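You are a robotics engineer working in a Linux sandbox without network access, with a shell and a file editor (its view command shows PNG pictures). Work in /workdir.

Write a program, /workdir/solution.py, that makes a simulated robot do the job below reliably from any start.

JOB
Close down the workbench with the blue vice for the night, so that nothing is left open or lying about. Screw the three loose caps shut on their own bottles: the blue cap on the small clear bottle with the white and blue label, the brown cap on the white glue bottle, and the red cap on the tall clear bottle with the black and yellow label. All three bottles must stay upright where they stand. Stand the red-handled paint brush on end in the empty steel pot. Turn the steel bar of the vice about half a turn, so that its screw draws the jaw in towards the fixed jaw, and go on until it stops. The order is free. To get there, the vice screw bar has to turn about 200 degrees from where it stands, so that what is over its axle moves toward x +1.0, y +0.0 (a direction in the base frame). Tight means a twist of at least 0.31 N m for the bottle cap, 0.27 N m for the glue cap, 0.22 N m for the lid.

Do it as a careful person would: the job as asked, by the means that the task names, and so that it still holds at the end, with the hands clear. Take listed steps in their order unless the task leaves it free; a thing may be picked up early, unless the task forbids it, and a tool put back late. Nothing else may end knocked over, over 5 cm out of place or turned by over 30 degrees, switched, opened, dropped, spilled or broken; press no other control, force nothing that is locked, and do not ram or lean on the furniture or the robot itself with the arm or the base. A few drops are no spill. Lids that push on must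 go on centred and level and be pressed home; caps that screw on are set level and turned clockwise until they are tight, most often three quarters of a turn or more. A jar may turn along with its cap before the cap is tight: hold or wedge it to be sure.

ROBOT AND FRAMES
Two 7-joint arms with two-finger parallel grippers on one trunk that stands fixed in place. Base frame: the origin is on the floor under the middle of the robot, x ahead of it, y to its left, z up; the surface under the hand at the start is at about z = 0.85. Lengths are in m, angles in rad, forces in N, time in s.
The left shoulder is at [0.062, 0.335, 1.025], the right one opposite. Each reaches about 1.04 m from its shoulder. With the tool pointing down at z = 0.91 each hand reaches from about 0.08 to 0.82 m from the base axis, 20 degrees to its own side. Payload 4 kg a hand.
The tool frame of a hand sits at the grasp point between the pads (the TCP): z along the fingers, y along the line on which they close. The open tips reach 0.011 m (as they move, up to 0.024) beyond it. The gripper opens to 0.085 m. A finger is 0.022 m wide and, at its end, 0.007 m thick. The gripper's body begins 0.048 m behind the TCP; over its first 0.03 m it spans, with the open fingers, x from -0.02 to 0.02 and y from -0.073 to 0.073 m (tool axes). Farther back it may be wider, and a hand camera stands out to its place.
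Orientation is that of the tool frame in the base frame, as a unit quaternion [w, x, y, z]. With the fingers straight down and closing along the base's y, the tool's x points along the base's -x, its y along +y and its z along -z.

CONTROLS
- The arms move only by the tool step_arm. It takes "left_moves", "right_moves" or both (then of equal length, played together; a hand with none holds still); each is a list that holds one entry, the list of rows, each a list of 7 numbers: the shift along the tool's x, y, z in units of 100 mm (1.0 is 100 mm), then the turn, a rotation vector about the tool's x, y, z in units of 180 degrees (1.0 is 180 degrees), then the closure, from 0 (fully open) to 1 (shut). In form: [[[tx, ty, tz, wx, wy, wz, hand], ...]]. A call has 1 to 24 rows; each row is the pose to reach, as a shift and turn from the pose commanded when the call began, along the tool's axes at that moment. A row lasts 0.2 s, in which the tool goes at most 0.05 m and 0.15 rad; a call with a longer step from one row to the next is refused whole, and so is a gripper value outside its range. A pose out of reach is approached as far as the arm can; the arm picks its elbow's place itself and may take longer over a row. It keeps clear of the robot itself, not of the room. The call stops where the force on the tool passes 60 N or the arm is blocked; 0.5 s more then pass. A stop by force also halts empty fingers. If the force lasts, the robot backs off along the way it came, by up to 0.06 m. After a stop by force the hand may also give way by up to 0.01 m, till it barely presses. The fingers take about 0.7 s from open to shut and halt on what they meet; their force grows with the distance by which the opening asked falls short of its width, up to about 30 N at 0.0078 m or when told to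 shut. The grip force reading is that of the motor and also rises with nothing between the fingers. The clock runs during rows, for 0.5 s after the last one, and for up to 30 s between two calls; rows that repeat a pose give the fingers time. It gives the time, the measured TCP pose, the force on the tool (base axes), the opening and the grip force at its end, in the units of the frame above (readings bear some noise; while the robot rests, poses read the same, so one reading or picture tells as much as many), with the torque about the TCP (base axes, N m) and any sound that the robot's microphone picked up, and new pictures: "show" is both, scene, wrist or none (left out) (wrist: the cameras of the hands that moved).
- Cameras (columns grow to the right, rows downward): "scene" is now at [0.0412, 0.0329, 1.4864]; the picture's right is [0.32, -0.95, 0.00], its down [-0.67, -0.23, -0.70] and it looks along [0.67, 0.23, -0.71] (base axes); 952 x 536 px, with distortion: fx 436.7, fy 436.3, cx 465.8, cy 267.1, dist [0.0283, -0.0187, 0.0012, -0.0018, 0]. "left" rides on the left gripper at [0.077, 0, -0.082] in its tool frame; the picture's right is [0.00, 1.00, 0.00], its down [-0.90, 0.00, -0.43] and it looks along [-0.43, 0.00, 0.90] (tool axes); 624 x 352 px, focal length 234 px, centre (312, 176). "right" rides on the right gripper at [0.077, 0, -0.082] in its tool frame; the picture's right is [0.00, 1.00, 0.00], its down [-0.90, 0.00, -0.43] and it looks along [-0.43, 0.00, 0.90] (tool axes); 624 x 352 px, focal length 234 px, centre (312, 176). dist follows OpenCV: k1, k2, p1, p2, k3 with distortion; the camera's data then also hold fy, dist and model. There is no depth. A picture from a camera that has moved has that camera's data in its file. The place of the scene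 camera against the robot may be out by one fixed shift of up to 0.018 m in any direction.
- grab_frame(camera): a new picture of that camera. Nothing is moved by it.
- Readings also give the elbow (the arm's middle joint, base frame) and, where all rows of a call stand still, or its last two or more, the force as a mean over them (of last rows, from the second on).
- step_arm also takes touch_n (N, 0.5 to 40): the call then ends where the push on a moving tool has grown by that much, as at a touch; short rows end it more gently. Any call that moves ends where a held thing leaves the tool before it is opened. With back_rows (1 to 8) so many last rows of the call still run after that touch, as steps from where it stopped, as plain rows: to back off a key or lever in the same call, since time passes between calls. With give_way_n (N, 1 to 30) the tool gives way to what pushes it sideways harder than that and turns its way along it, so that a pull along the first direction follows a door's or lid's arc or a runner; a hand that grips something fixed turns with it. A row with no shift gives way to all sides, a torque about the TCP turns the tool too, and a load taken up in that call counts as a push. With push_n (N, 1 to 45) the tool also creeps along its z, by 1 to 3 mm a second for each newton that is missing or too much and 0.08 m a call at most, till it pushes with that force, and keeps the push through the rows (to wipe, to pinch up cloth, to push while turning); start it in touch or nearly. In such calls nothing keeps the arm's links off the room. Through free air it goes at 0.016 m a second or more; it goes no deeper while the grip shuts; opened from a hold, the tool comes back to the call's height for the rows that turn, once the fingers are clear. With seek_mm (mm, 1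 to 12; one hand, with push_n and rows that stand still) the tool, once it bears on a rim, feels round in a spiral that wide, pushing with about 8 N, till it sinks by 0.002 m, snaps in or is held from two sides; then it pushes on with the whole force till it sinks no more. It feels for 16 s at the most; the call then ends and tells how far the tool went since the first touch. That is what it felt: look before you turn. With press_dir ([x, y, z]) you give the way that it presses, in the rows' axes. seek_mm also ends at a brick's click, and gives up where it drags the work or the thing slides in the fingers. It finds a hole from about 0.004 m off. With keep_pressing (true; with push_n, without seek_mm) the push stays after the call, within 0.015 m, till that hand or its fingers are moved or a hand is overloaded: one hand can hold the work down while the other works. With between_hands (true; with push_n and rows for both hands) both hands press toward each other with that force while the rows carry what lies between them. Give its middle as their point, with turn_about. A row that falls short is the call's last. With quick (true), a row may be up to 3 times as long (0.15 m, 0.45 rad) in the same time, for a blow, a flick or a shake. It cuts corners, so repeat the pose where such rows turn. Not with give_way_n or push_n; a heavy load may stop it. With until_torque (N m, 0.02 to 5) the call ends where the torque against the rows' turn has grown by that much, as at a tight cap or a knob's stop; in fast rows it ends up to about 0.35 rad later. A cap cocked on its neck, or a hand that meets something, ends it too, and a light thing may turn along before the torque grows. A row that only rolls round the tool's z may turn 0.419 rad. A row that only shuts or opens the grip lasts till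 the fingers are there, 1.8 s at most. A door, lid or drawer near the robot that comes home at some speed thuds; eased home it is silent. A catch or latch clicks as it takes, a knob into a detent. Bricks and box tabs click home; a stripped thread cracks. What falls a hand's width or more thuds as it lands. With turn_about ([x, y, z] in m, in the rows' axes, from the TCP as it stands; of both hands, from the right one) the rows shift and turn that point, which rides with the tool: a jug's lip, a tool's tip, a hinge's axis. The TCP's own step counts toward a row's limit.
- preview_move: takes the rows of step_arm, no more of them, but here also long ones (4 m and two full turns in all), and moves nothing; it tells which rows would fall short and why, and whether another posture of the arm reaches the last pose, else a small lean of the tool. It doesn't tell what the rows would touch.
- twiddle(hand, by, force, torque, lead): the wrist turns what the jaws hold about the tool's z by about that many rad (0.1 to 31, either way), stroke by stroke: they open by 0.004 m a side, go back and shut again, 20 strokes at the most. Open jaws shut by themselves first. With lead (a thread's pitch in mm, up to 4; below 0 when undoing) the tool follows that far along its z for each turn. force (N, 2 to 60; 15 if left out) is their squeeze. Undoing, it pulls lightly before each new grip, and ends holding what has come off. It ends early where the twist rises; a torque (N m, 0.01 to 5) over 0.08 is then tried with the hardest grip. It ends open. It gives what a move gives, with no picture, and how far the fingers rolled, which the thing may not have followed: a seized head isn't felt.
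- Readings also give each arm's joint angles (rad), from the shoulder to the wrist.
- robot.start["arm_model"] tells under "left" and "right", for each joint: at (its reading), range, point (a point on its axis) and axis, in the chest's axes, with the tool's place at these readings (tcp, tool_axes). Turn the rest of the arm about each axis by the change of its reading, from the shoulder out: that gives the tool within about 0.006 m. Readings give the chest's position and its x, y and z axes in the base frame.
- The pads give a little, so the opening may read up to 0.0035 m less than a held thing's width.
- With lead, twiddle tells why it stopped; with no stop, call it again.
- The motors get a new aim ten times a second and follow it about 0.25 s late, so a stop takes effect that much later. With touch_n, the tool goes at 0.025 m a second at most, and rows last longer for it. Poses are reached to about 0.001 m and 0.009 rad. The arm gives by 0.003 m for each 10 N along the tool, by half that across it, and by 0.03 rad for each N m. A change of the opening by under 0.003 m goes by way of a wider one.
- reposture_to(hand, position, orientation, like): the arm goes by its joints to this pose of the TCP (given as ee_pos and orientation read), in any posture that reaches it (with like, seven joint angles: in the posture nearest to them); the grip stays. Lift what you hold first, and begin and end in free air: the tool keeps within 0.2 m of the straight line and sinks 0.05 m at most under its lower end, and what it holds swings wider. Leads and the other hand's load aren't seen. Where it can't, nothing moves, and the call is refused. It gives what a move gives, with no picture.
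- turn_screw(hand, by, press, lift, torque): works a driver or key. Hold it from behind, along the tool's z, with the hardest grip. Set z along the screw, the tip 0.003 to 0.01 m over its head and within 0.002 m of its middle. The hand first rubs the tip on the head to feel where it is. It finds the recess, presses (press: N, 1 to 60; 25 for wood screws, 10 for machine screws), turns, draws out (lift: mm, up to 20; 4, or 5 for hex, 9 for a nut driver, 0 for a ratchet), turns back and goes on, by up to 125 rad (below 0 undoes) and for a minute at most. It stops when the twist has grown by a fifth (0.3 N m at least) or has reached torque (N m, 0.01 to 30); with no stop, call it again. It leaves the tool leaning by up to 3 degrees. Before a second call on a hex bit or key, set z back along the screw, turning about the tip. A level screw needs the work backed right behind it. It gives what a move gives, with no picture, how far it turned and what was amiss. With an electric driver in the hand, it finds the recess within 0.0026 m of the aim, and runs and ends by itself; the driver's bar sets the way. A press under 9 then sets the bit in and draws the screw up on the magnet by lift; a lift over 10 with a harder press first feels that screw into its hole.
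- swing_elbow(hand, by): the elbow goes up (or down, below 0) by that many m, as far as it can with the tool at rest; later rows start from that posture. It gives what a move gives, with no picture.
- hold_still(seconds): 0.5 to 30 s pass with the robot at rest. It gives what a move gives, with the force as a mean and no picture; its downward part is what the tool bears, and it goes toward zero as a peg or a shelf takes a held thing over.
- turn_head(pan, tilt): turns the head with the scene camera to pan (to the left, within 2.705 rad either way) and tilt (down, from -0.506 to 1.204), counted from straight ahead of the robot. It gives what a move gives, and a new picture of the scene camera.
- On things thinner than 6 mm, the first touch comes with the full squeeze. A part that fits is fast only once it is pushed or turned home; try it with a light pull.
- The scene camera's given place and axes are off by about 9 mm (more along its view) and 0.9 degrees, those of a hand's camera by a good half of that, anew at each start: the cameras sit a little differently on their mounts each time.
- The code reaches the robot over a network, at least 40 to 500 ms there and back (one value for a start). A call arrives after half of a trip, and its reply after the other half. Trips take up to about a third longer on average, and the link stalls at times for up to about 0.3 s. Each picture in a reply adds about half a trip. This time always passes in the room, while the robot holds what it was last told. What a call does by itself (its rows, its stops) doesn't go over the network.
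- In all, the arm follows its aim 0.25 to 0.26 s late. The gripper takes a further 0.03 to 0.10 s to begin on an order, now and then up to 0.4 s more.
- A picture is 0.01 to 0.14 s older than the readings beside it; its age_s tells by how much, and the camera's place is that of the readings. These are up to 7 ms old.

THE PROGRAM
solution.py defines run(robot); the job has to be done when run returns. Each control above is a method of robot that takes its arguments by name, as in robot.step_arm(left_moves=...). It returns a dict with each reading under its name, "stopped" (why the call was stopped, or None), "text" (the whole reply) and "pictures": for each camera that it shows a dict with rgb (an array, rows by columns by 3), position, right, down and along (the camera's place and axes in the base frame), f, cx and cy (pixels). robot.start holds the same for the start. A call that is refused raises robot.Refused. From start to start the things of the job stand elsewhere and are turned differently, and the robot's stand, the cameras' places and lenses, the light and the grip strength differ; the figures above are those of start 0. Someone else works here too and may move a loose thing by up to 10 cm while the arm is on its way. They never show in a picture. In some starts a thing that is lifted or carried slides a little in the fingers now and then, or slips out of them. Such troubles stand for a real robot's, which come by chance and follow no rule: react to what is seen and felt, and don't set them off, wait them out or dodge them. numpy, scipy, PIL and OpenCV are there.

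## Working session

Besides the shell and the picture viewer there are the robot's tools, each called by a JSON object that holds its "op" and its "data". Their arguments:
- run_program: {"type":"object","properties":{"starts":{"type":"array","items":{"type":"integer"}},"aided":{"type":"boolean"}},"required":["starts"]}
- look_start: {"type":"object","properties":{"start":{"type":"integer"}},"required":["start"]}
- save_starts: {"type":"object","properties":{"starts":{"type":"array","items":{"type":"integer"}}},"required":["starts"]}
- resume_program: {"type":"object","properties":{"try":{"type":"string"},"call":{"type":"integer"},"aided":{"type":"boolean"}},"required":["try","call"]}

Start 0 reads:
time_s: 0.0
left_ee_pos: [0.3329, 0.175, 1.204]
left_orientation: [0.0, 0.0, 1.0, 0.0]
left_ft_force: [-0.6, -0.4, -1.3]
left_moment: [-0.02, 0.01, 0.03]
left_grip_width: 0.0852
left_grip_force: 0.0
left_joint angles: [0.482, 0.017, -0.031, 1.335, 0.0, 1.789, 2.628]
left_elbow: [0.0668, 0.3297, 1.4445]
right_ee_pos: [0.3584, -0.1146, 1.2039]
right_orientation: [0.0, 0.0, 1.0, 0.0]
right_ft_force: [-0.7, -0.1, -0.1]
right_moment: [0.02, -0.03, 0.0]
right_grip_width: 0.0853
right_grip_force: 0.0
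right_joint angles: [0.602, 0.148, -0.026, 1.189, 0.003, 1.803, 2.515]
right_elbow: [0.1152, -0.297, 1.4399]
chest position: [0.0001, -0.0001, 1.025]
chest axes: [[1.0, -0.0002, 0.0], [0.0002, 1.0, 0.0], [0.0, 0.0, 1.0]]
head pan, tilt: [0.326, 0.792]
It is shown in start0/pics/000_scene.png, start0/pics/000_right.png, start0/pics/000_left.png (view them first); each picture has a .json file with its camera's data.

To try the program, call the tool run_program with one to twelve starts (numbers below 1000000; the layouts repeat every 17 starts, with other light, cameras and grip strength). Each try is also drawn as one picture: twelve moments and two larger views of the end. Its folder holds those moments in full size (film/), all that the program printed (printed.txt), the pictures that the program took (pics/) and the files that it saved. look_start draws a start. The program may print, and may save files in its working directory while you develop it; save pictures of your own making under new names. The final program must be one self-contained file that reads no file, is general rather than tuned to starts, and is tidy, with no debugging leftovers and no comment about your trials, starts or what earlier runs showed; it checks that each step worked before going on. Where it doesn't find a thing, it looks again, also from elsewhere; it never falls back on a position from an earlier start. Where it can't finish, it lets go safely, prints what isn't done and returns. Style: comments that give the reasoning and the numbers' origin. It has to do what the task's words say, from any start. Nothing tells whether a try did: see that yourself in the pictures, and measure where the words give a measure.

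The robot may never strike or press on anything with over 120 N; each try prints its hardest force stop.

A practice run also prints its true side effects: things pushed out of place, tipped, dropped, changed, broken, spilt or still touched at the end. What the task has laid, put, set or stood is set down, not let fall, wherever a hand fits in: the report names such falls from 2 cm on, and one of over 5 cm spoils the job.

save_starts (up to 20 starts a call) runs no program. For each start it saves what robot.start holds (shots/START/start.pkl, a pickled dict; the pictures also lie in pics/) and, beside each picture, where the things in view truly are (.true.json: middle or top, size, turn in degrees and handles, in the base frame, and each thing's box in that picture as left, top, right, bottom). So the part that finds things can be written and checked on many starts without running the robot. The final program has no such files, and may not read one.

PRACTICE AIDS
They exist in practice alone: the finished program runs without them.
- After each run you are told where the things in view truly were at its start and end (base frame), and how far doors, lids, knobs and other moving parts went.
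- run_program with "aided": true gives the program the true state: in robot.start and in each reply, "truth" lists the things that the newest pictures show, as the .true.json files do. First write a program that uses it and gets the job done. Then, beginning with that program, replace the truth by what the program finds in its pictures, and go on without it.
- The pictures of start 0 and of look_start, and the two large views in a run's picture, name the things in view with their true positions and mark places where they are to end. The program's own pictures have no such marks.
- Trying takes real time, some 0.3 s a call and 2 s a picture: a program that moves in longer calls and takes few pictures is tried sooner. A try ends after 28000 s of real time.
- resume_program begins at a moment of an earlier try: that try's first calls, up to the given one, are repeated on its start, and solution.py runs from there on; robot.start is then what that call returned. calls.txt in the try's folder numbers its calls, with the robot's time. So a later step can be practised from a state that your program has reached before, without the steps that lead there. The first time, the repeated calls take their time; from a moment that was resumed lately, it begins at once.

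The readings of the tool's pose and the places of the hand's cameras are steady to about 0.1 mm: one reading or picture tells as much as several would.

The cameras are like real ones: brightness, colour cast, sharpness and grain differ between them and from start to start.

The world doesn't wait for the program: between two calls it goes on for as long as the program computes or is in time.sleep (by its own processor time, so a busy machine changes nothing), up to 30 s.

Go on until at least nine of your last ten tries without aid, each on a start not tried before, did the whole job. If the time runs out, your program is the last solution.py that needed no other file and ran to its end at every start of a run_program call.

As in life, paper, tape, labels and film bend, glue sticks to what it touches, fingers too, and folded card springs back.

```bash
cd /workdir; ls -laR . | head -50; nproc; free -g; python3 --version; cat start0/pics/*.json
```

```text
.:
total 16
drwxr-xr-x  4 agent agent 4096 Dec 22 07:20 .
drwxr-xr-x 22 root  root  4096 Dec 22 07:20 ..
drwxr-xr-x  2 agent agent 4096 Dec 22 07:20 pics
drwxr-xr-x  3 agent agent 4096 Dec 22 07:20 start0

./pics:
total 8
drwxr-xr-x 2 agent agent 4096 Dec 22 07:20 .
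drwxr-xr-x 4 agent agent 4096 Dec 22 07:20 ..

./start0:
total 12
drwxr-xr-x 3 agent agent 4096 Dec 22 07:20 .
drwxr-xr-x 4 agent agent 4096 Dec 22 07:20 ..
drwxr-xr-x 2 agent agent 4096 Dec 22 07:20 pics

./start0/pics:
total 1204
drwxr-xr-x 2 agent agent   4096 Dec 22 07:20 .
drwxr-xr-x 3 agent agent   4096 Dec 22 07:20 ..
-rw-r--r-- 1 agent agent    193 Jan  1  1970 000_left.json
-rw-r--r-- 1 agent agent 299586 Jan  1  1970 000_left.png
-rw-r--r-- 1 agent agent    195 Jan  1  1970 000_right.json
-rw-r--r-- 1 agent agent 270558 Jan  1  1970 000_right.png
-rw-r--r-- 1 agent agent    277 Jan  1  1970 000_scene.json
-rw-r--r-- 1 agent agent 634832 Jan  1  1970 000_scene.png
2
               total        used        free      shared  buff/cache   available
Mem:               3           0           3           0           0           3
Swap:              0           0           0
Python 3.13.15
{"position": [0.2554, 0.176, 1.2849], "right": [0.001, 1.0, 0.0002], "down": [0.9026, -0.001, 0.4305], "along": [0.4305, -0.0002, -0.9026], "f": 233.8, "cx": 312.0, "cy": 176.0, "age_s": 0.038}{"position": [0.2807, -0.1151, 1.2854], "right": [0.0008, 1.0, 0.0005], "down": [0.9026, -0.001, 0.4305], "along": [0.4305, 0.0001, -0.9026], "f": 233.8, "cx": 312.0, "cy": 176.0, "age_s": 0.027}{"position": [0.0412, 0.0329, 1.4864], "right": [0.3209, -0.9471, 0.0], "down": [-0.6741, -0.2284, -0.7024], "along": [0.6653, 0.2254, -0.7118], "f": 436.7, "cx": 465.8, "cy": 267.1, "fy": 436.3, "dist": [0.0283, -0.0187, 0.0012, -0.0018, 0], "model": "radial", "age_s": 0.033}
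```

View /workdir/start0/pics/000_scene.png

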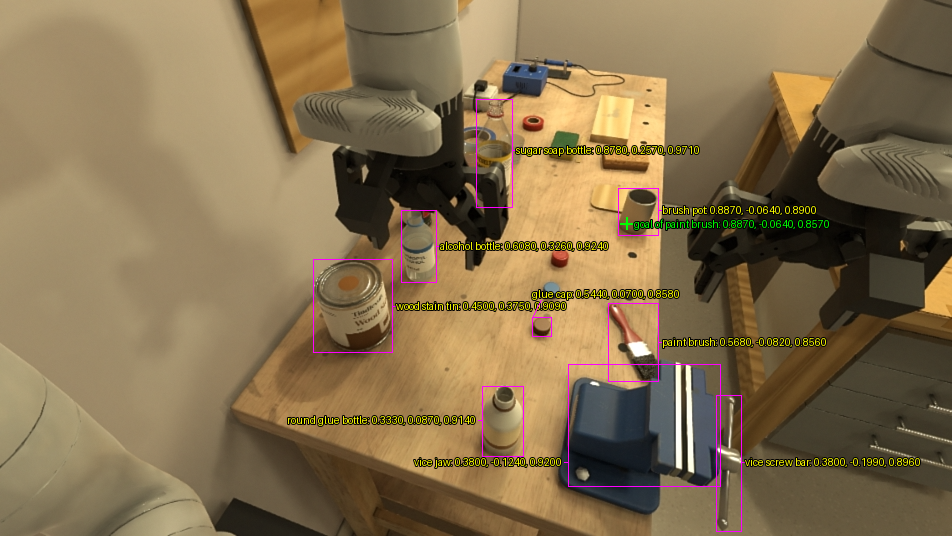

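View /workdir/start0/pics/000_left.png

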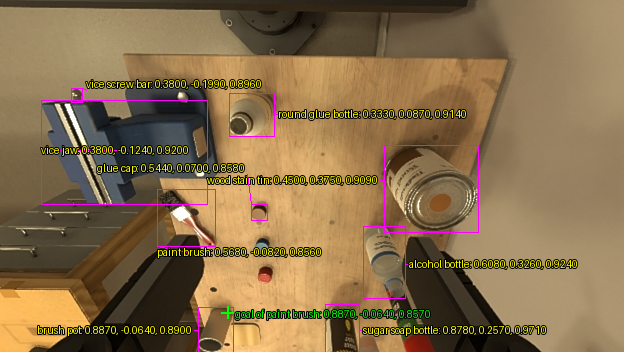

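View /workdir/start0/pics/000_right.png

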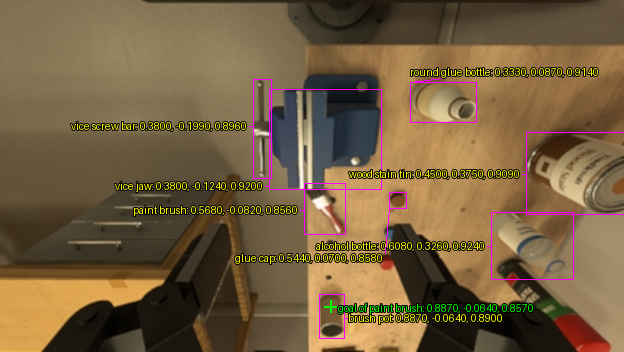

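{"op": "save_starts", "data": {"starts": [0,1,2,3,4,5,6,7,8,9,10,11,12,13,14,15,16]}}

```text
shots/0: start.pkl, pics/000_scene.true.json, pics/000_right.true.json, pics/000_left.true.json
shots/1: start.pkl, pics/000_scene.true.json, pics/000_right.true.json, pics/000_left.true.json
shots/2: start.pkl, pics/000_scene.true.json, pics/000_right.true.json, pics/000_left.true.json
shots/3: start.pkl, pics/000_scene.true.json, pics/000_right.true.json, pics/000_left.true.json
shots/4: start.pkl, pics/000_scene.true.json, pics/000_right.true.json, pics/000_left.true.json
shots/5: start.pkl, pics/000_scene.true.json, pics/000_right.true.json, pics/000_left.true.json
shots/6: start.pkl, pics/000_scene.true.json, pics/000_right.true.json, pics/000_left.true.json
shots/7: start.pkl, pics/000_scene.true.json, pics/000_right.true.json, pics/000_left.true.json
shots/8: start.pkl, pics/000_scene.true.json, pics/000_right.true.json, pics/000_left.true.json
shots/9: start.pkl, pics/000_scene.true.json, pics/000_right.true.json, pics/000_left.true.json
shots/10: start.pkl, pics/000_scene.true.json, pics/000_right.true.json, pics/000_left.true.json
shots/11: start.pkl, pics/000_scene.true.json, pics/000_right.true.json, pics/000_left.true.json
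shots/12: start.pkl, pics/000_scene.true.json, pics/000_right.true.json, pics/000_left.true.json
shots/13: start.pkl, pics/000_scene.true.json, pics/000_right.true.json, pics/000_left.true.json
shots/14: start.pkl, pics/000_scene.true.json, pics/000_right.true.json, pics/000_left.true.json
shots/15: start.pkl, pics/000_scene.true.json, pics/000_right.true.json, pics/000_left.true.json
shots/16: start.pkl, pics/000_scene.true.json, pics/000_right.true.json, pics/000_left.true.json
```

```bash
cd /workdir; ls -R shots | head -40; pip list 2>/dev/null
```

```text
shots:
0
1
10
11
12
13
14
15
16
2
3
4
5
6
7
8
9

shots/0:
pics
start.pkl

shots/0/pics:
000_left.json
000_left.png
000_left.true.json
000_right.json
000_right.png
000_right.true.json
000_scene.json
000_scene.png
000_scene.true.json

shots/1:
pics
start.pkl

shots/1/pics:
000_left.json
```

```bash
cd /workdir; cat shots/0/pics/000_scene.true.json; echo; python3 -c "
import pickle
d=pickle.load(open('shots/0/start.pkl','rb'))
for k,v in d.items():
    if k=='pictures':
        for c,p in v.items(): print(c,{a:(b if a!='rgb' else b.shape) for a,b in p.items()})
    else: print(k,repr(v))
import numpy,scipy,cv2,PIL
print(numpy.__version__,scipy.__version__,cv2.__version__,PIL.__version__)
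"; python3 -m pip list 2>/dev/null; which gcc g++ cc
```

```text
{"time_s": 0.0, "things": [{"name": "alcohol bottle", "centre": [0.608, 0.326, 0.924], "size": [0.058, 0.058, 0.148], "yaw": -96.0, "tilt": 0, "foot_top_z": [0.85, 0.998], "box": [401, 210, 436, 282]}, {"name": "round glue bottle", "centre": [0.333, 0.087, 0.914], "size": [0.052, 0.052, 0.128], "yaw": 128.0, "tilt": 0, "foot_top_z": [0.85, 0.978], "box": [482, 386, 523, 456]}, {"name": "sugar soap bottle", "centre": [0.878, 0.257, 0.971], "size": [0.076, 0.076, 0.243], "yaw": -116.0, "tilt": 0, "foot_top_z": [0.85, 1.093], "box": [476, 99, 512, 207]}, {"name": "paint brush", "centre": [0.568, -0.082, 0.856], "size": [0.154, 0.036, 0.012], "yaw": -150.0, "tilt": 0, "foot_top_z": [0.85, 0.862], "handles": [[0.607, -0.06, 0.855]], "box": [608, 303, 658, 381]}, {"name": "brush pot", "centre": [0.887, -0.064, 0.89], "size": [0.06, 0.06, 0.08], "yaw": 179.0, "tilt": 0, "foot_top_z": [0.85, 0.93], "box": [618, 188, 658, 235]}, {"name": "vice screw bar", "centre": [0.38, -0.199, 0.896], "handles": [[0.38, -0.2, 0.896]], "moves": "turns", "axis": [0.0, -1.0, 0.0], "pivot": [0.38, -0.182, 0.896], "now": 200.0, "shut_open": [0.0, 200.0], "box": [716, 395, 741, 531]}, {"name": "vice jaw", "centre": [0.38, -0.124, 0.92], "moves": "slides", "axis": [0.0, -1.0, 0.0], "now": 0.0033, "shut_open": [0.0, 0.08], "box": [568, 364, 720, 486]}, {"name": "wood stain tin", "centre": [0.45, 0.375, 0.909], "size": [0.108, 0.108, 0.118], "yaw": -10.0, "tilt": 0, "foot_top_z": [0.85, 0.968], "box": [313, 259, 392, 352]}, {"name": "glue cap", "centre": [0.544, 0.07, 0.858], "size": [0.03, 0.03, 0.016], "yaw": -90.0, "tilt": 0, "foot_top_z": [0.85, 0.866], "box": [532, 317, 551, 336]}]}
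stopped None
text 'time_s: 0.0\nleft_ee_pos: [0.3329, 0.175, 1.204]\nleft_orientation: [0.0, 0.0, 1.0, 0.0]\nleft_ft_force: [-0.6, -0.4, -1.3]\nleft_moment: [-0.02, 0.01, 0.03]\nleft_grip_width: 0.0852\nleft_grip_force: 0.0\nleft_joint angles: [0.482, 0.017, -0.031, 1.335, 0.0, 1.789, 2.628]\nleft_elbow: [0.0668, 0.3297, 1.4445]\nright_ee_pos: [0.3584, -0.1146, 1.2039]\nright_orientation: [0.0, 0.0, 1.0, 0.0]\nright_ft_force: [-0.7, -0.1, -0.1]\nright_moment: [0.02, -0.03, 0.0]\nright_grip_width: 0.0853\nright_grip_force: 0.0\nright_joint angles: [0.602, 0.148, -0.026, 1.189, 0.003, 1.803, 2.515]\nright_elbow: [0.1152, -0.297, 1.4399]\nchest position: [0.0001, -0.0001, 1.025]\nchest axes: [[1.0, -0.0002, 0.0], [0.0002, 1.0, 0.0], [0.0, 0.0, 1.0]]\nhead pan, tilt: [0.326, 0.792]'
time_s 0.0
left_ee_pos [0.3329, 0.175, 1.204]
left_orientation [0.0, 0.0, 1.0, 0.0]
left_ft_force [-0.6, -0.4, -1.3]
left_moment [-0.02, 0.01, 0.03]
left_grip_width 0.0852
left_grip_force 0.0
left_joint angles [0.482, 0.017, -0.031, 1.335, 0.0, 1.789, 2.628]
left_elbow [0.0668, 0.3297, 1.4445]
right_ee_pos [0.3584, -0.1146, 1.2039]
right_orientation [0.0, 0.0, 1.0, 0.0]
right_ft_force [-0.7, -0.1, -0.1]
right_moment [0.02, -0.03, 0.0]
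right_grip_width 0.0853
right_grip_force 0.0
right_joint angles [0.602, 0.148, -0.026, 1.189, 0.003, 1.803, 2.515]
right_elbow [0.1152, -0.297, 1.4399]
chest position [0.0001, -0.0001, 1.025]
chest axes [[1.0, -0.0002, 0.0], [0.0002, 1.0, 0.0], [0.0, 0.0, 1.0]]
head pan, tilt [0.326, 0.792]
scene {'position': array([0.0412, 0.0329, 1.4864]), 'right': array([ 0.3209, -0.9471,  0.    ]), 'down': array([-0.6741, -0.2284, -0.7024]), 'along': array([ 0.6653,  0.2254, -0.7118]), 'f': 436.7, 'cx': 465.8, 'cy': 267.1, 'fy': 436.3, 'dist': array([ 0.0283, -0.0187,  0.0012, -0.0018,  0.    ]), 'model': 'radial', 'age_s': 0.033, 'rgb': (536, 952, 3)}
right {'position': array([ 0.2807, -0.1151,  1.2854]), 'right': array([8.e-04, 1.e+00, 5.e-04]), 'down': array([ 0.9026, -0.001 ,  0.4305]), 'along': array([ 4.305e-01,  1.000e-04, -9.026e-01]), 'f': 233.8, 'cx': 312.0, 'cy': 176.0, 'age_s': 0.027, 'rgb': (352, 624, 3)}
left {'position': array([0.2554, 0.176 , 1.2849]), 'right': array([1.e-03, 1.e+00, 2.e-04]), 'down': array([ 0.9026, -0.001 ,  0.4305]), 'along': array([ 4.305e-01, -2.000e-04, -9.026e-01]), 'f': 233.8, 'cx': 312.0, 'cy': 176.0, 'age_s': 0.038, 'rgb': (352, 624, 3)}
arm_model {'left': {'at': [0.48206, 0.0171, -0.03054, 1.33553, 0.00052, 1.78879, 2.62934], 'range': [[-3.05433, 3.05433], [-2.19911, 2.19911], [-3.05433, 3.05433], [0.03491, 2.53073], [-3.05433, 3.05433], [-2.04204, 2.04204], [-3.05433, 3.05433]], 'point': [[0.06, 0.33, -0.1284], [0.0625, 0.3348, 0.0], [0.0686, 0.3387, 0.2103], [0.0687, 0.3315, 0.4207], [0.2429, 0.2262, 0.4658], [0.333, 0.1753, 0.4887], [0.3329, 0.1752, 0.3213]], 'axis': [[0.0, 0.0, -1.0], [0.4636, 0.8861, 0.0], [0.0152, -0.008, 0.9999], [0.4904, 0.8715, -0.0005], [0.8509, -0.4787, 0.2163], [0.4903, 0.8715, 0.0], [0.0001, -0.0001, -1.0]], 'slides':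 [False, False, False, False, False, False, False], 'tcp': [0.3329, 0.1751, 0.1792], 'tool_axes': [[-1.0, 0.0002, -0.0001], [0.0002, 1.0, -0.0001], [0.0001, -0.0001, -1.0]]}, 'right': {'at': [0.60179, 0.14923, -0.02566, 1.18874, 0.00384, 1.8038, 2.51537], 'range': [[-3.05433, 3.05433], [-2.19911, 2.19911], [-3.05433, 3.05433], [0.03491, 2.53073], [-3.05433, 3.05433], [-2.04204, 2.04204], [-3.05433, 3.05433]], 'point': [[0.06, -0.33, -0.1284], [0.063, -0.3344, 0.0], [0.0924, -0.322, 0.208], [0.1145, -0.2991, 0.4161], [0.275, -0.1751, 0.4642], [0.3585, -0.1146, 0.4887], [0.3583, -0.1144, 0.3212]], 'axis': [[0.0, 0.0, 1.0], [-0.5661, 0.8244, 0.0], [-0.1225, -0.0841, -0.9889], [-0.5868, 0.8097, 0.0038], [-0.7884, -0.5703, -0.2308], [-0.5861, 0.8103, 0.0001], [0.0001, 0.0, 1.0]], 'slides': [False, False, False, False, False, False, False], 'tcp': [0.3583, -0.1144, 0.1792], 'tool_axes': [[-1.0, 0.0, 0.0001], [0.0, 1.0, 0.0], [-0.0001, 0.0, -1.0]]}}
2.3.5 1.16.1 4.12.0 12.3.0which: no gcc in (/usr/local/sbin:/usr/local/bin:/usr/sbin:/usr/bin:/sbin:/bin)
which: no g++ in (/usr/local/sbin:/usr/local/bin:/usr/sbin:/usr/bin:/sbin:/bin)
which: no cc in (/usr/local/sbin:/usr/local/bin:/usr/sbin:/usr/bin:/sbin:/bin)
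```

```bash
cd /workdir; mkdir -p dev; cat > dev/ls.py <<'E'
import json,pickle,glob,sys
import numpy as np
for s in range(17):
    d=pickle.load(open(f'shots/{s}/start.pkl','rb'))
    T={}
    for c in ['scene','left','right']:
        for t in json.load(open(f'shots/{s}/pics/000_{c}.true.json'))['things']:
            T[t['name']]=t
    print('---',s,d['left_ee_pos'],d['right_ee_pos'],d['head pan, tilt'],d['chest position'])
    for n in sorted(T):
        t=T[n]
        print('   ',n,t['centre'],t.get('size',''),t.get('yaw',''),t.get('now',''),t.get('axis',''),t.get('pivot',''))
E
python3 dev/ls.py | head -130
python3 - <<'E'
from PIL import Image
for k in range(3):
    im=Image.new('RGB',(952*2,536*3))
    for i in range(6):
        s=k*6+i
        if s>16: break
        im.paste(Image.open(f'/workdir/shots/{s}/pics/000_scene.png'),((i%2)*952,(i//2)*536))
    im.save(f'/workdir/dev/m{k}.jpg',quality=90)
E
```

```text
--- 0 [0.3329, 0.175, 1.204] [0.3584, -0.1146, 1.2039] [0.326, 0.792] [0.0001, -0.0001, 1.025]
    alcohol bottle [0.608, 0.326, 0.924] [0.058, 0.058, 0.148] -96.0   
    brush pot [0.887, -0.064, 0.89] [0.06, 0.06, 0.08] 179.0   
    glue cap [0.544, 0.07, 0.858] [0.03, 0.03, 0.016] -90.0   
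    paint brush [0.568, -0.082, 0.856] [0.154, 0.036, 0.012] -150.0   
    round glue bottle [0.333, 0.087, 0.914] [0.052, 0.052, 0.128] 128.0   
    sugar soap bottle [0.878, 0.257, 0.971] [0.076, 0.076, 0.243] -116.0   
    vice jaw [0.38, -0.124, 0.92]   0.0033 [0.0, -1.0, 0.0] 
    vice screw bar [0.38, -0.199, 0.896]   200.0 [0.0, -1.0, 0.0] [0.38, -0.182, 0.896]
    wood stain tin [0.45, 0.375, 0.909] [0.108, 0.108, 0.118] -10.0   
--- 1 [0.3156, 0.2046, 1.204] [0.3677, -0.0783, 1.2313] [0.34, 0.819] [-0.0001, -0.0003, 1.0248]
    alcohol bottle [0.605, 0.334, 0.924] [0.058, 0.058, 0.148] 117.0   
    brush pot [0.962, 0.282, 0.89] [0.06, 0.06, 0.08] 165.0   
    glue cap [0.593, 0.12, 0.858] [0.03, 0.03, 0.016] -90.0   
    paint brush [0.634, 0.029, 0.856] [0.154, 0.036, 0.012] -152.0   
    round glue bottle [0.651, 0.236, 0.914] [0.052, 0.052, 0.128] -54.0   
    sugar soap bottle [0.824, 0.322, 0.971] [0.076, 0.076, 0.243] 31.0   
    vice jaw [0.38, -0.074, 0.92]   0.0033 [0.0, -1.0, 0.0] 
    vice screw bar [0.38, -0.149, 0.896]   200.0 [0.0, -1.0, 0.0] [0.38, -0.132, 0.896]
    wood stain tin [0.45, 0.425, 0.909] [0.108, 0.108, 0.118] -10.0   
--- 2 [0.3733, 0.2685, 1.2038] [0.4599, -0.0073, 1.2045] [0.417, 0.869] [0.0001, -0.0001, 1.0248]
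    alcohol bottle [0.503, 0.249, 0.924] [0.058, 0.058, 0.148] 59.0   
    bottle cap [0.503, 0.12, 0.858] [0.03, 0.03, 0.016] -90.0   
    brush pot [0.838, 0.204, 0.89] [0.06, 0.06, 0.08] 82.0   
    glue cap [0.413, 0.12, 0.858] [0.03, 0.03, 0.016] -90.0   
    lid [0.593, 0.12, 0.861] [0.035, 0.035, 0.022] -90.0   
    paint brush [0.571, 0.011, 0.856] [0.154, 0.036, 0.012] -153.0   
    round glue bottle [0.269, 0.291, 0.914] [0.052, 0.052, 0.128] 0.0   
    sugar soap bottle [0.737, 0.246, 0.971] [0.076, 0.076, 0.243] -110.0   
    vice jaw [0.38, -0.074, 0.92]   0.0033 [0.0, -1.0, 0.0] 
    vice screw bar [0.38, -0.149, 0.896]   200.0 [0.0, -1.0, 0.0] [0.38, -0.132, 0.896]
    wood stain tin [0.45, 0.425, 0.909] [0.108, 0.108, 0.118] -10.0   
--- 3 [0.3594, 0.287, 1.2041] [0.371, -0.0625, 1.2041] [0.009, 0.775] [-0.0001, -0.0001, 1.0248]
    alcohol bottle [0.643, 0.362, 0.924] [0.058, 0.058, 0.148] -124.0   
    brush pot [0.818, 0.044, 0.89] [0.06, 0.06, 0.08] -119.0   
    foam model stand [1.564, -1.463, 0.943] [0.489, 0.26, 0.286] -90.0   
    paint brush [0.539, 0.022, 0.856] [0.154, 0.036, 0.012] -144.0   
    round glue bottle [0.368, 0.234, 0.914] [0.052, 0.052, 0.128] 0.0   
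    sugar soap bottle [0.95, 0.198, 0.971] [0.076, 0.076, 0.243] -72.0   
    vice jaw [0.38, -0.074, 0.92]   0.0033 [0.0, -1.0, 0.0] 
    vice screw bar [0.38, -0.149, 0.896]   200.0 [0.0, -1.0, 0.0] [0.38, -0.132, 0.896]
    wood stain tin [0.45, 0.425, 0.909] [0.108, 0.108, 0.118] -10.0   
--- 4 [0.2711, 0.2606, 1.261] [0.4585, -0.036, 1.2046] [0.325, 0.822] [0.0, 0.0001, 1.0246]
    alcohol bottle [0.649, 0.464, 0.924] [0.058, 0.058, 0.148] -175.0   
    bottle cap [0.655, 0.12, 0.858] [0.03, 0.03, 0.016] -90.0   
    brush pot [0.706, 0.213, 0.89] [0.06, 0.06, 0.08] 92.0   
    glue cap [0.565, 0.12, 0.858] [0.03, 0.03, 0.016] -90.0   
    paint brush [0.861, 0.14, 0.856] [0.154, 0.036, 0.012] -172.0   
    round glue bottle [0.326, 0.169, 0.914] [0.052, 0.052, 0.128] 150.0   
    sugar soap bottle [0.802, 0.342, 0.971] [0.076, 0.076, 0.243] -70.0   
    vice jaw [0.38, -0.074, 0.92]   0.0033 [0.0, -1.0, 0.0] 
    vice screw bar [0.38, -0.149, 0.896]   200.0 [0.0, -1.0, 0.0] [0.38, -0.132, 0.896]
    wood stain tin [0.45, 0.425, 0.909] [0.108, 0.108, 0.118] -10.0   
--- 5 [0.308, 0.3411, 1.2447] [0.459, -0.0276, 1.2042] [0.463, 0.805] [-0.0001, 0.0001, 1.0247]
    alcohol bottle [0.702, 0.417, 0.924] [0.058, 0.058, 0.148] 120.0   
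    brush pot [0.723, 0.014, 0.89] [0.06, 0.06, 0.08] -14.0   
    paint brush [0.566, 0.116, 0.856] [0.154, 0.036, 0.012] 7.0   
    round glue bottle [0.555, 0.351, 0.914] [0.052, 0.052, 0.128] 122.0   
    sugar soap bottle [0.853, 0.314, 0.971] [0.076, 0.076, 0.243] -146.0   
    vice jaw [0.43, -0.024, 0.92]   0.0033 [0.0, -1.0, 0.0] 
    vice screw bar [0.43, -0.099, 0.896]   200.0 [0.0, -1.0, 0.0] [0.43, -0.082, 0.896]
    wood stain tin [0.5, 0.475, 0.909] [0.108, 0.108, 0.118] -10.0   
--- 6 [0.2778, 0.2538, 1.2699] [0.4563, -0.0561, 1.2043] [0.22, 0.789] [-0.0, -0.0001, 1.0247]
    alcohol bottle [0.573, 0.318, 0.924] [0.058, 0.058, 0.148] -82.0   
    bottle cap [0.512, 0.17, 0.858] [0.03, 0.03, 0.016] -90.0   
    brush pot [0.891, 0.26, 0.89] [0.06, 0.06, 0.08] 39.0   
    foam model stand [1.565, -1.412, 0.943] [0.489, 0.26, 0.286] -90.0   
    glue cap [0.422, 0.17, 0.858] [0.03, 0.03, 0.016] -90.0   
    lid [0.602, 0.17, 0.861] [0.035, 0.035, 0.022] -90.0   
    paint brush [0.554, 0.031, 0.856] [0.154, 0.036, 0.012] -161.0   
    round glue bottle [0.417, 0.236, 0.914] [0.052, 0.052, 0.128] 70.0   
    sugar soap bottle [0.714, 0.33, 0.971] [0.076, 0.076, 0.243] -174.0   
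    vice jaw [0.38, -0.024, 0.92]   0.0033 [0.0, -1.0, 0.0] 
    vice screw bar [0.38, -0.098, 0.896]   200.0 [0.0, -1.0, 0.0] [0.38, -0.082, 0.896]
--- 7 [0.3584, 0.2882, 1.2038] [0.3753, -0.0188, 1.2364] [0.548, 0.859] [0.0002, -0.0001, 1.0247]
    alcohol bottle [0.513, 0.21, 0.924] [0.058, 0.058, 0.148] -59.0   
    bottle cap [0.501, 0.12, 0.858] [0.03, 0.03, 0.016] -90.0   
    brush pot [0.69, 0.007, 0.89] [0.06, 0.06, 0.08] -46.0   
    glue cap [0.411, 0.12, 0.858] [0.03, 0.03, 0.016] -90.0   
    lid [0.591, 0.12, 0.861] [0.035, 0.035, 0.022] -90.0   
    paint brush [0.564, -0.009, 0.856] [0.154, 0.036, 0.012] -134.0   
    round glue bottle [0.329, 0.423, 0.914] [0.052, 0.052, 0.128] -144.0   
    sugar soap bottle [0.631, 0.427, 0.971] [0.076, 0.076, 0.243] 176.0   
    vice jaw [0.38, -0.074, 0.92]   0.0033 [0.0, -1.0, 0.0] 
    vice screw bar [0.38, -0.149, 0.896]   200.0 [0.0, -1.0, 0.0] [0.38, -0.132, 0.896]
    wood stain tin [0.45, 0.425, 0.909] [0.108, 0.108, 0.118] -10.0   
--- 8 [0.3593, 0.112, 1.2041] [0.3358, -0.17, 1.2042] [0.01, 0.826] [-0.0002, 0.0001, 1.0247]
    alcohol bottle [0.758, -0.164, 0.924] [0.058, 0.058, 0.148] 91.0   
    brush pot [0.957, -0.138, 0.89] [0.06, 0.06, 0.08] -64.0   
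    glue cap [0.555, 0.039, 0.858] [0.03, 0.03, 0.016] -135.0   
    paint brush [0.519, -0.113, 0.856] [0.154, 0.036, 0.012] -110.0   
    round glue bottle [0.406, 0.161, 0.914] [0.052, 0.052, 0.128] 127.0   
    sugar soap bottle [0.904, 0.148, 0.971] [0.076, 0.076, 0.243] -174.0   
    vice jaw [0.358, -0.038, 0.92]   0.0033 [-0.71, -0.71, 0.0] 
    vice screw bar [0.305, -0.091, 0.896]   200.0 [-0.71, -0.71, 0.0] [0.317, -0.079, 0.896]
--- 9 [0.3158, 0.2042, 1.2039] [0.3585, -0.1142, 1.204] [0.143, 0.803] [-0.0001, 0.0001, 1.0248]
    alcohol bottle [0.654, 0.303, 0.924] [0.058, 0.058, 0.148] -165.0   
    bottle cap [0.474, 0.07, 0.858] [0.03, 0.03, 0.016] -90.0   
    brush pot [0.787, -0.094, 0.89] [0.06, 0.06, 0.08] -111.0   
    foam model stand [1.564, -1.513, 0.943] [0.489, 0.26, 0.286] -90.0   
    glue cap [0.384, 0.07, 0.858] [0.03, 0.03, 0.016] -90.0   
    lid [0.564, 0.07, 0.861] [0.035, 0.035, 0.022] -90.0   
    paint brush [0.595, -0.066, 0.856] [0.154, 0.036, 0.012] -80.0   
    round glue bottle [0.447, 0.157, 0.914] [0.052, 0.052, 0.128] 173.0   
    sugar soap bottle [0.712, 0.143, 0.971] [0.076, 0.076, 0.243] 14.0   
    vice jaw [0.38, -0.124, 0.92]   0.0033 [0.0, -1.0, 0.0] 
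    vice screw bar [0.38, -0.199, 0.896]   200.0 [0.0, -1.0, 0.0] [0.38, -0.182, 0.896]
    wood stain tin [0.45, 0.375, 0.909] [0.108, 0.108, 0.118] -10.0   
--- 10 [0.2623, 0.3777, 1.2439] [0.3758, 0.016, 1.2042] [0.223, 0.792] [-0.0001, -0.0001, 1.0249]
    alcohol bottle [0.63, 0.36, 0.924] [0.058, 0.058, 0.148] 88.0   
    brush pot [0.868, 0.359, 0.89] [0.06, 0.06, 0.08] -91.0   
    glue cap [0.51, 0.21, 0.858] [0.03, 0.03, 0.016] -90.0   
    paint brush [0.801, 0.178, 0.856] [0.154, 0.036, 0.012] -38.0   
    round glue bottle [0.336, 0.489, 0.914] [0.052, 0.052, 0.128] 73.0   
    sugar soap bottle [0.599, 0.516, 0.971] [0.076, 0.076, 0.243] -18.0   
    vice jaw [0.38, -0.024, 0.92]   0.0033 [0.0, -1.0, 0.0] 
    vice screw bar [0.38, -0.099, 0.896]   200.0 [0.0, -1.0, 0.0] [0.38, -0.082, 0.896]
    wood stain tin [0.45, 0.475, 0.909] [0.108, 0.108, 0.118] -10.0   
--- 11 [0.3351, 0.3147, 1.2317] [0.3713, -0.0594, 1.2042] [0.356, 0.902] [0.0001, -0.0001, 1.0248]
    alcohol bottle [0.6, 0.279, 0.924] [0.058, 0.058, 0.148] 4.0   
    brush pot [0.823, 0.203, 0.89] [0.06, 0.06, 0.08] 115.0   
    paint brush [0.589, 0.03, 0.856] [0.154, 0.036, 0.012] -13.0   
    round glue bottle [0.468, 0.173, 0.914] [0.052, 0.052, 0.128] 69.0   
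    sugar soap bottle [0.812, 0.335, 0.971] [0.076, 0.076, 0.243] 141.0   
    vice jaw [0.43, -0.074, 0.92]   0.0033 [0.0, -1.0, 0.0] 
    vice screw bar [0.43, -0.149, 0.896]   200.0 [0.0, -1.0, 0.0] [0.43, -0.132, 0.896]
    wood stain tin [0.5, 0.425, 0.909] [0.108, 0.108, 0.118] -10.0   
--- 12 [0.29, 0.2401, 1.238] [0.4596, -0.0151, 1.2039] [0.265, 0.899] [0.0001, -0.0, 1.0249]
    alcohol bottle [0.596, 0.384, 0.924] [0.058, 0.058, 0.148] -139.0   
    bottle cap [0.493, 0.12, 0.858] [0.03, 0.03, 0.016] -90.0   
```

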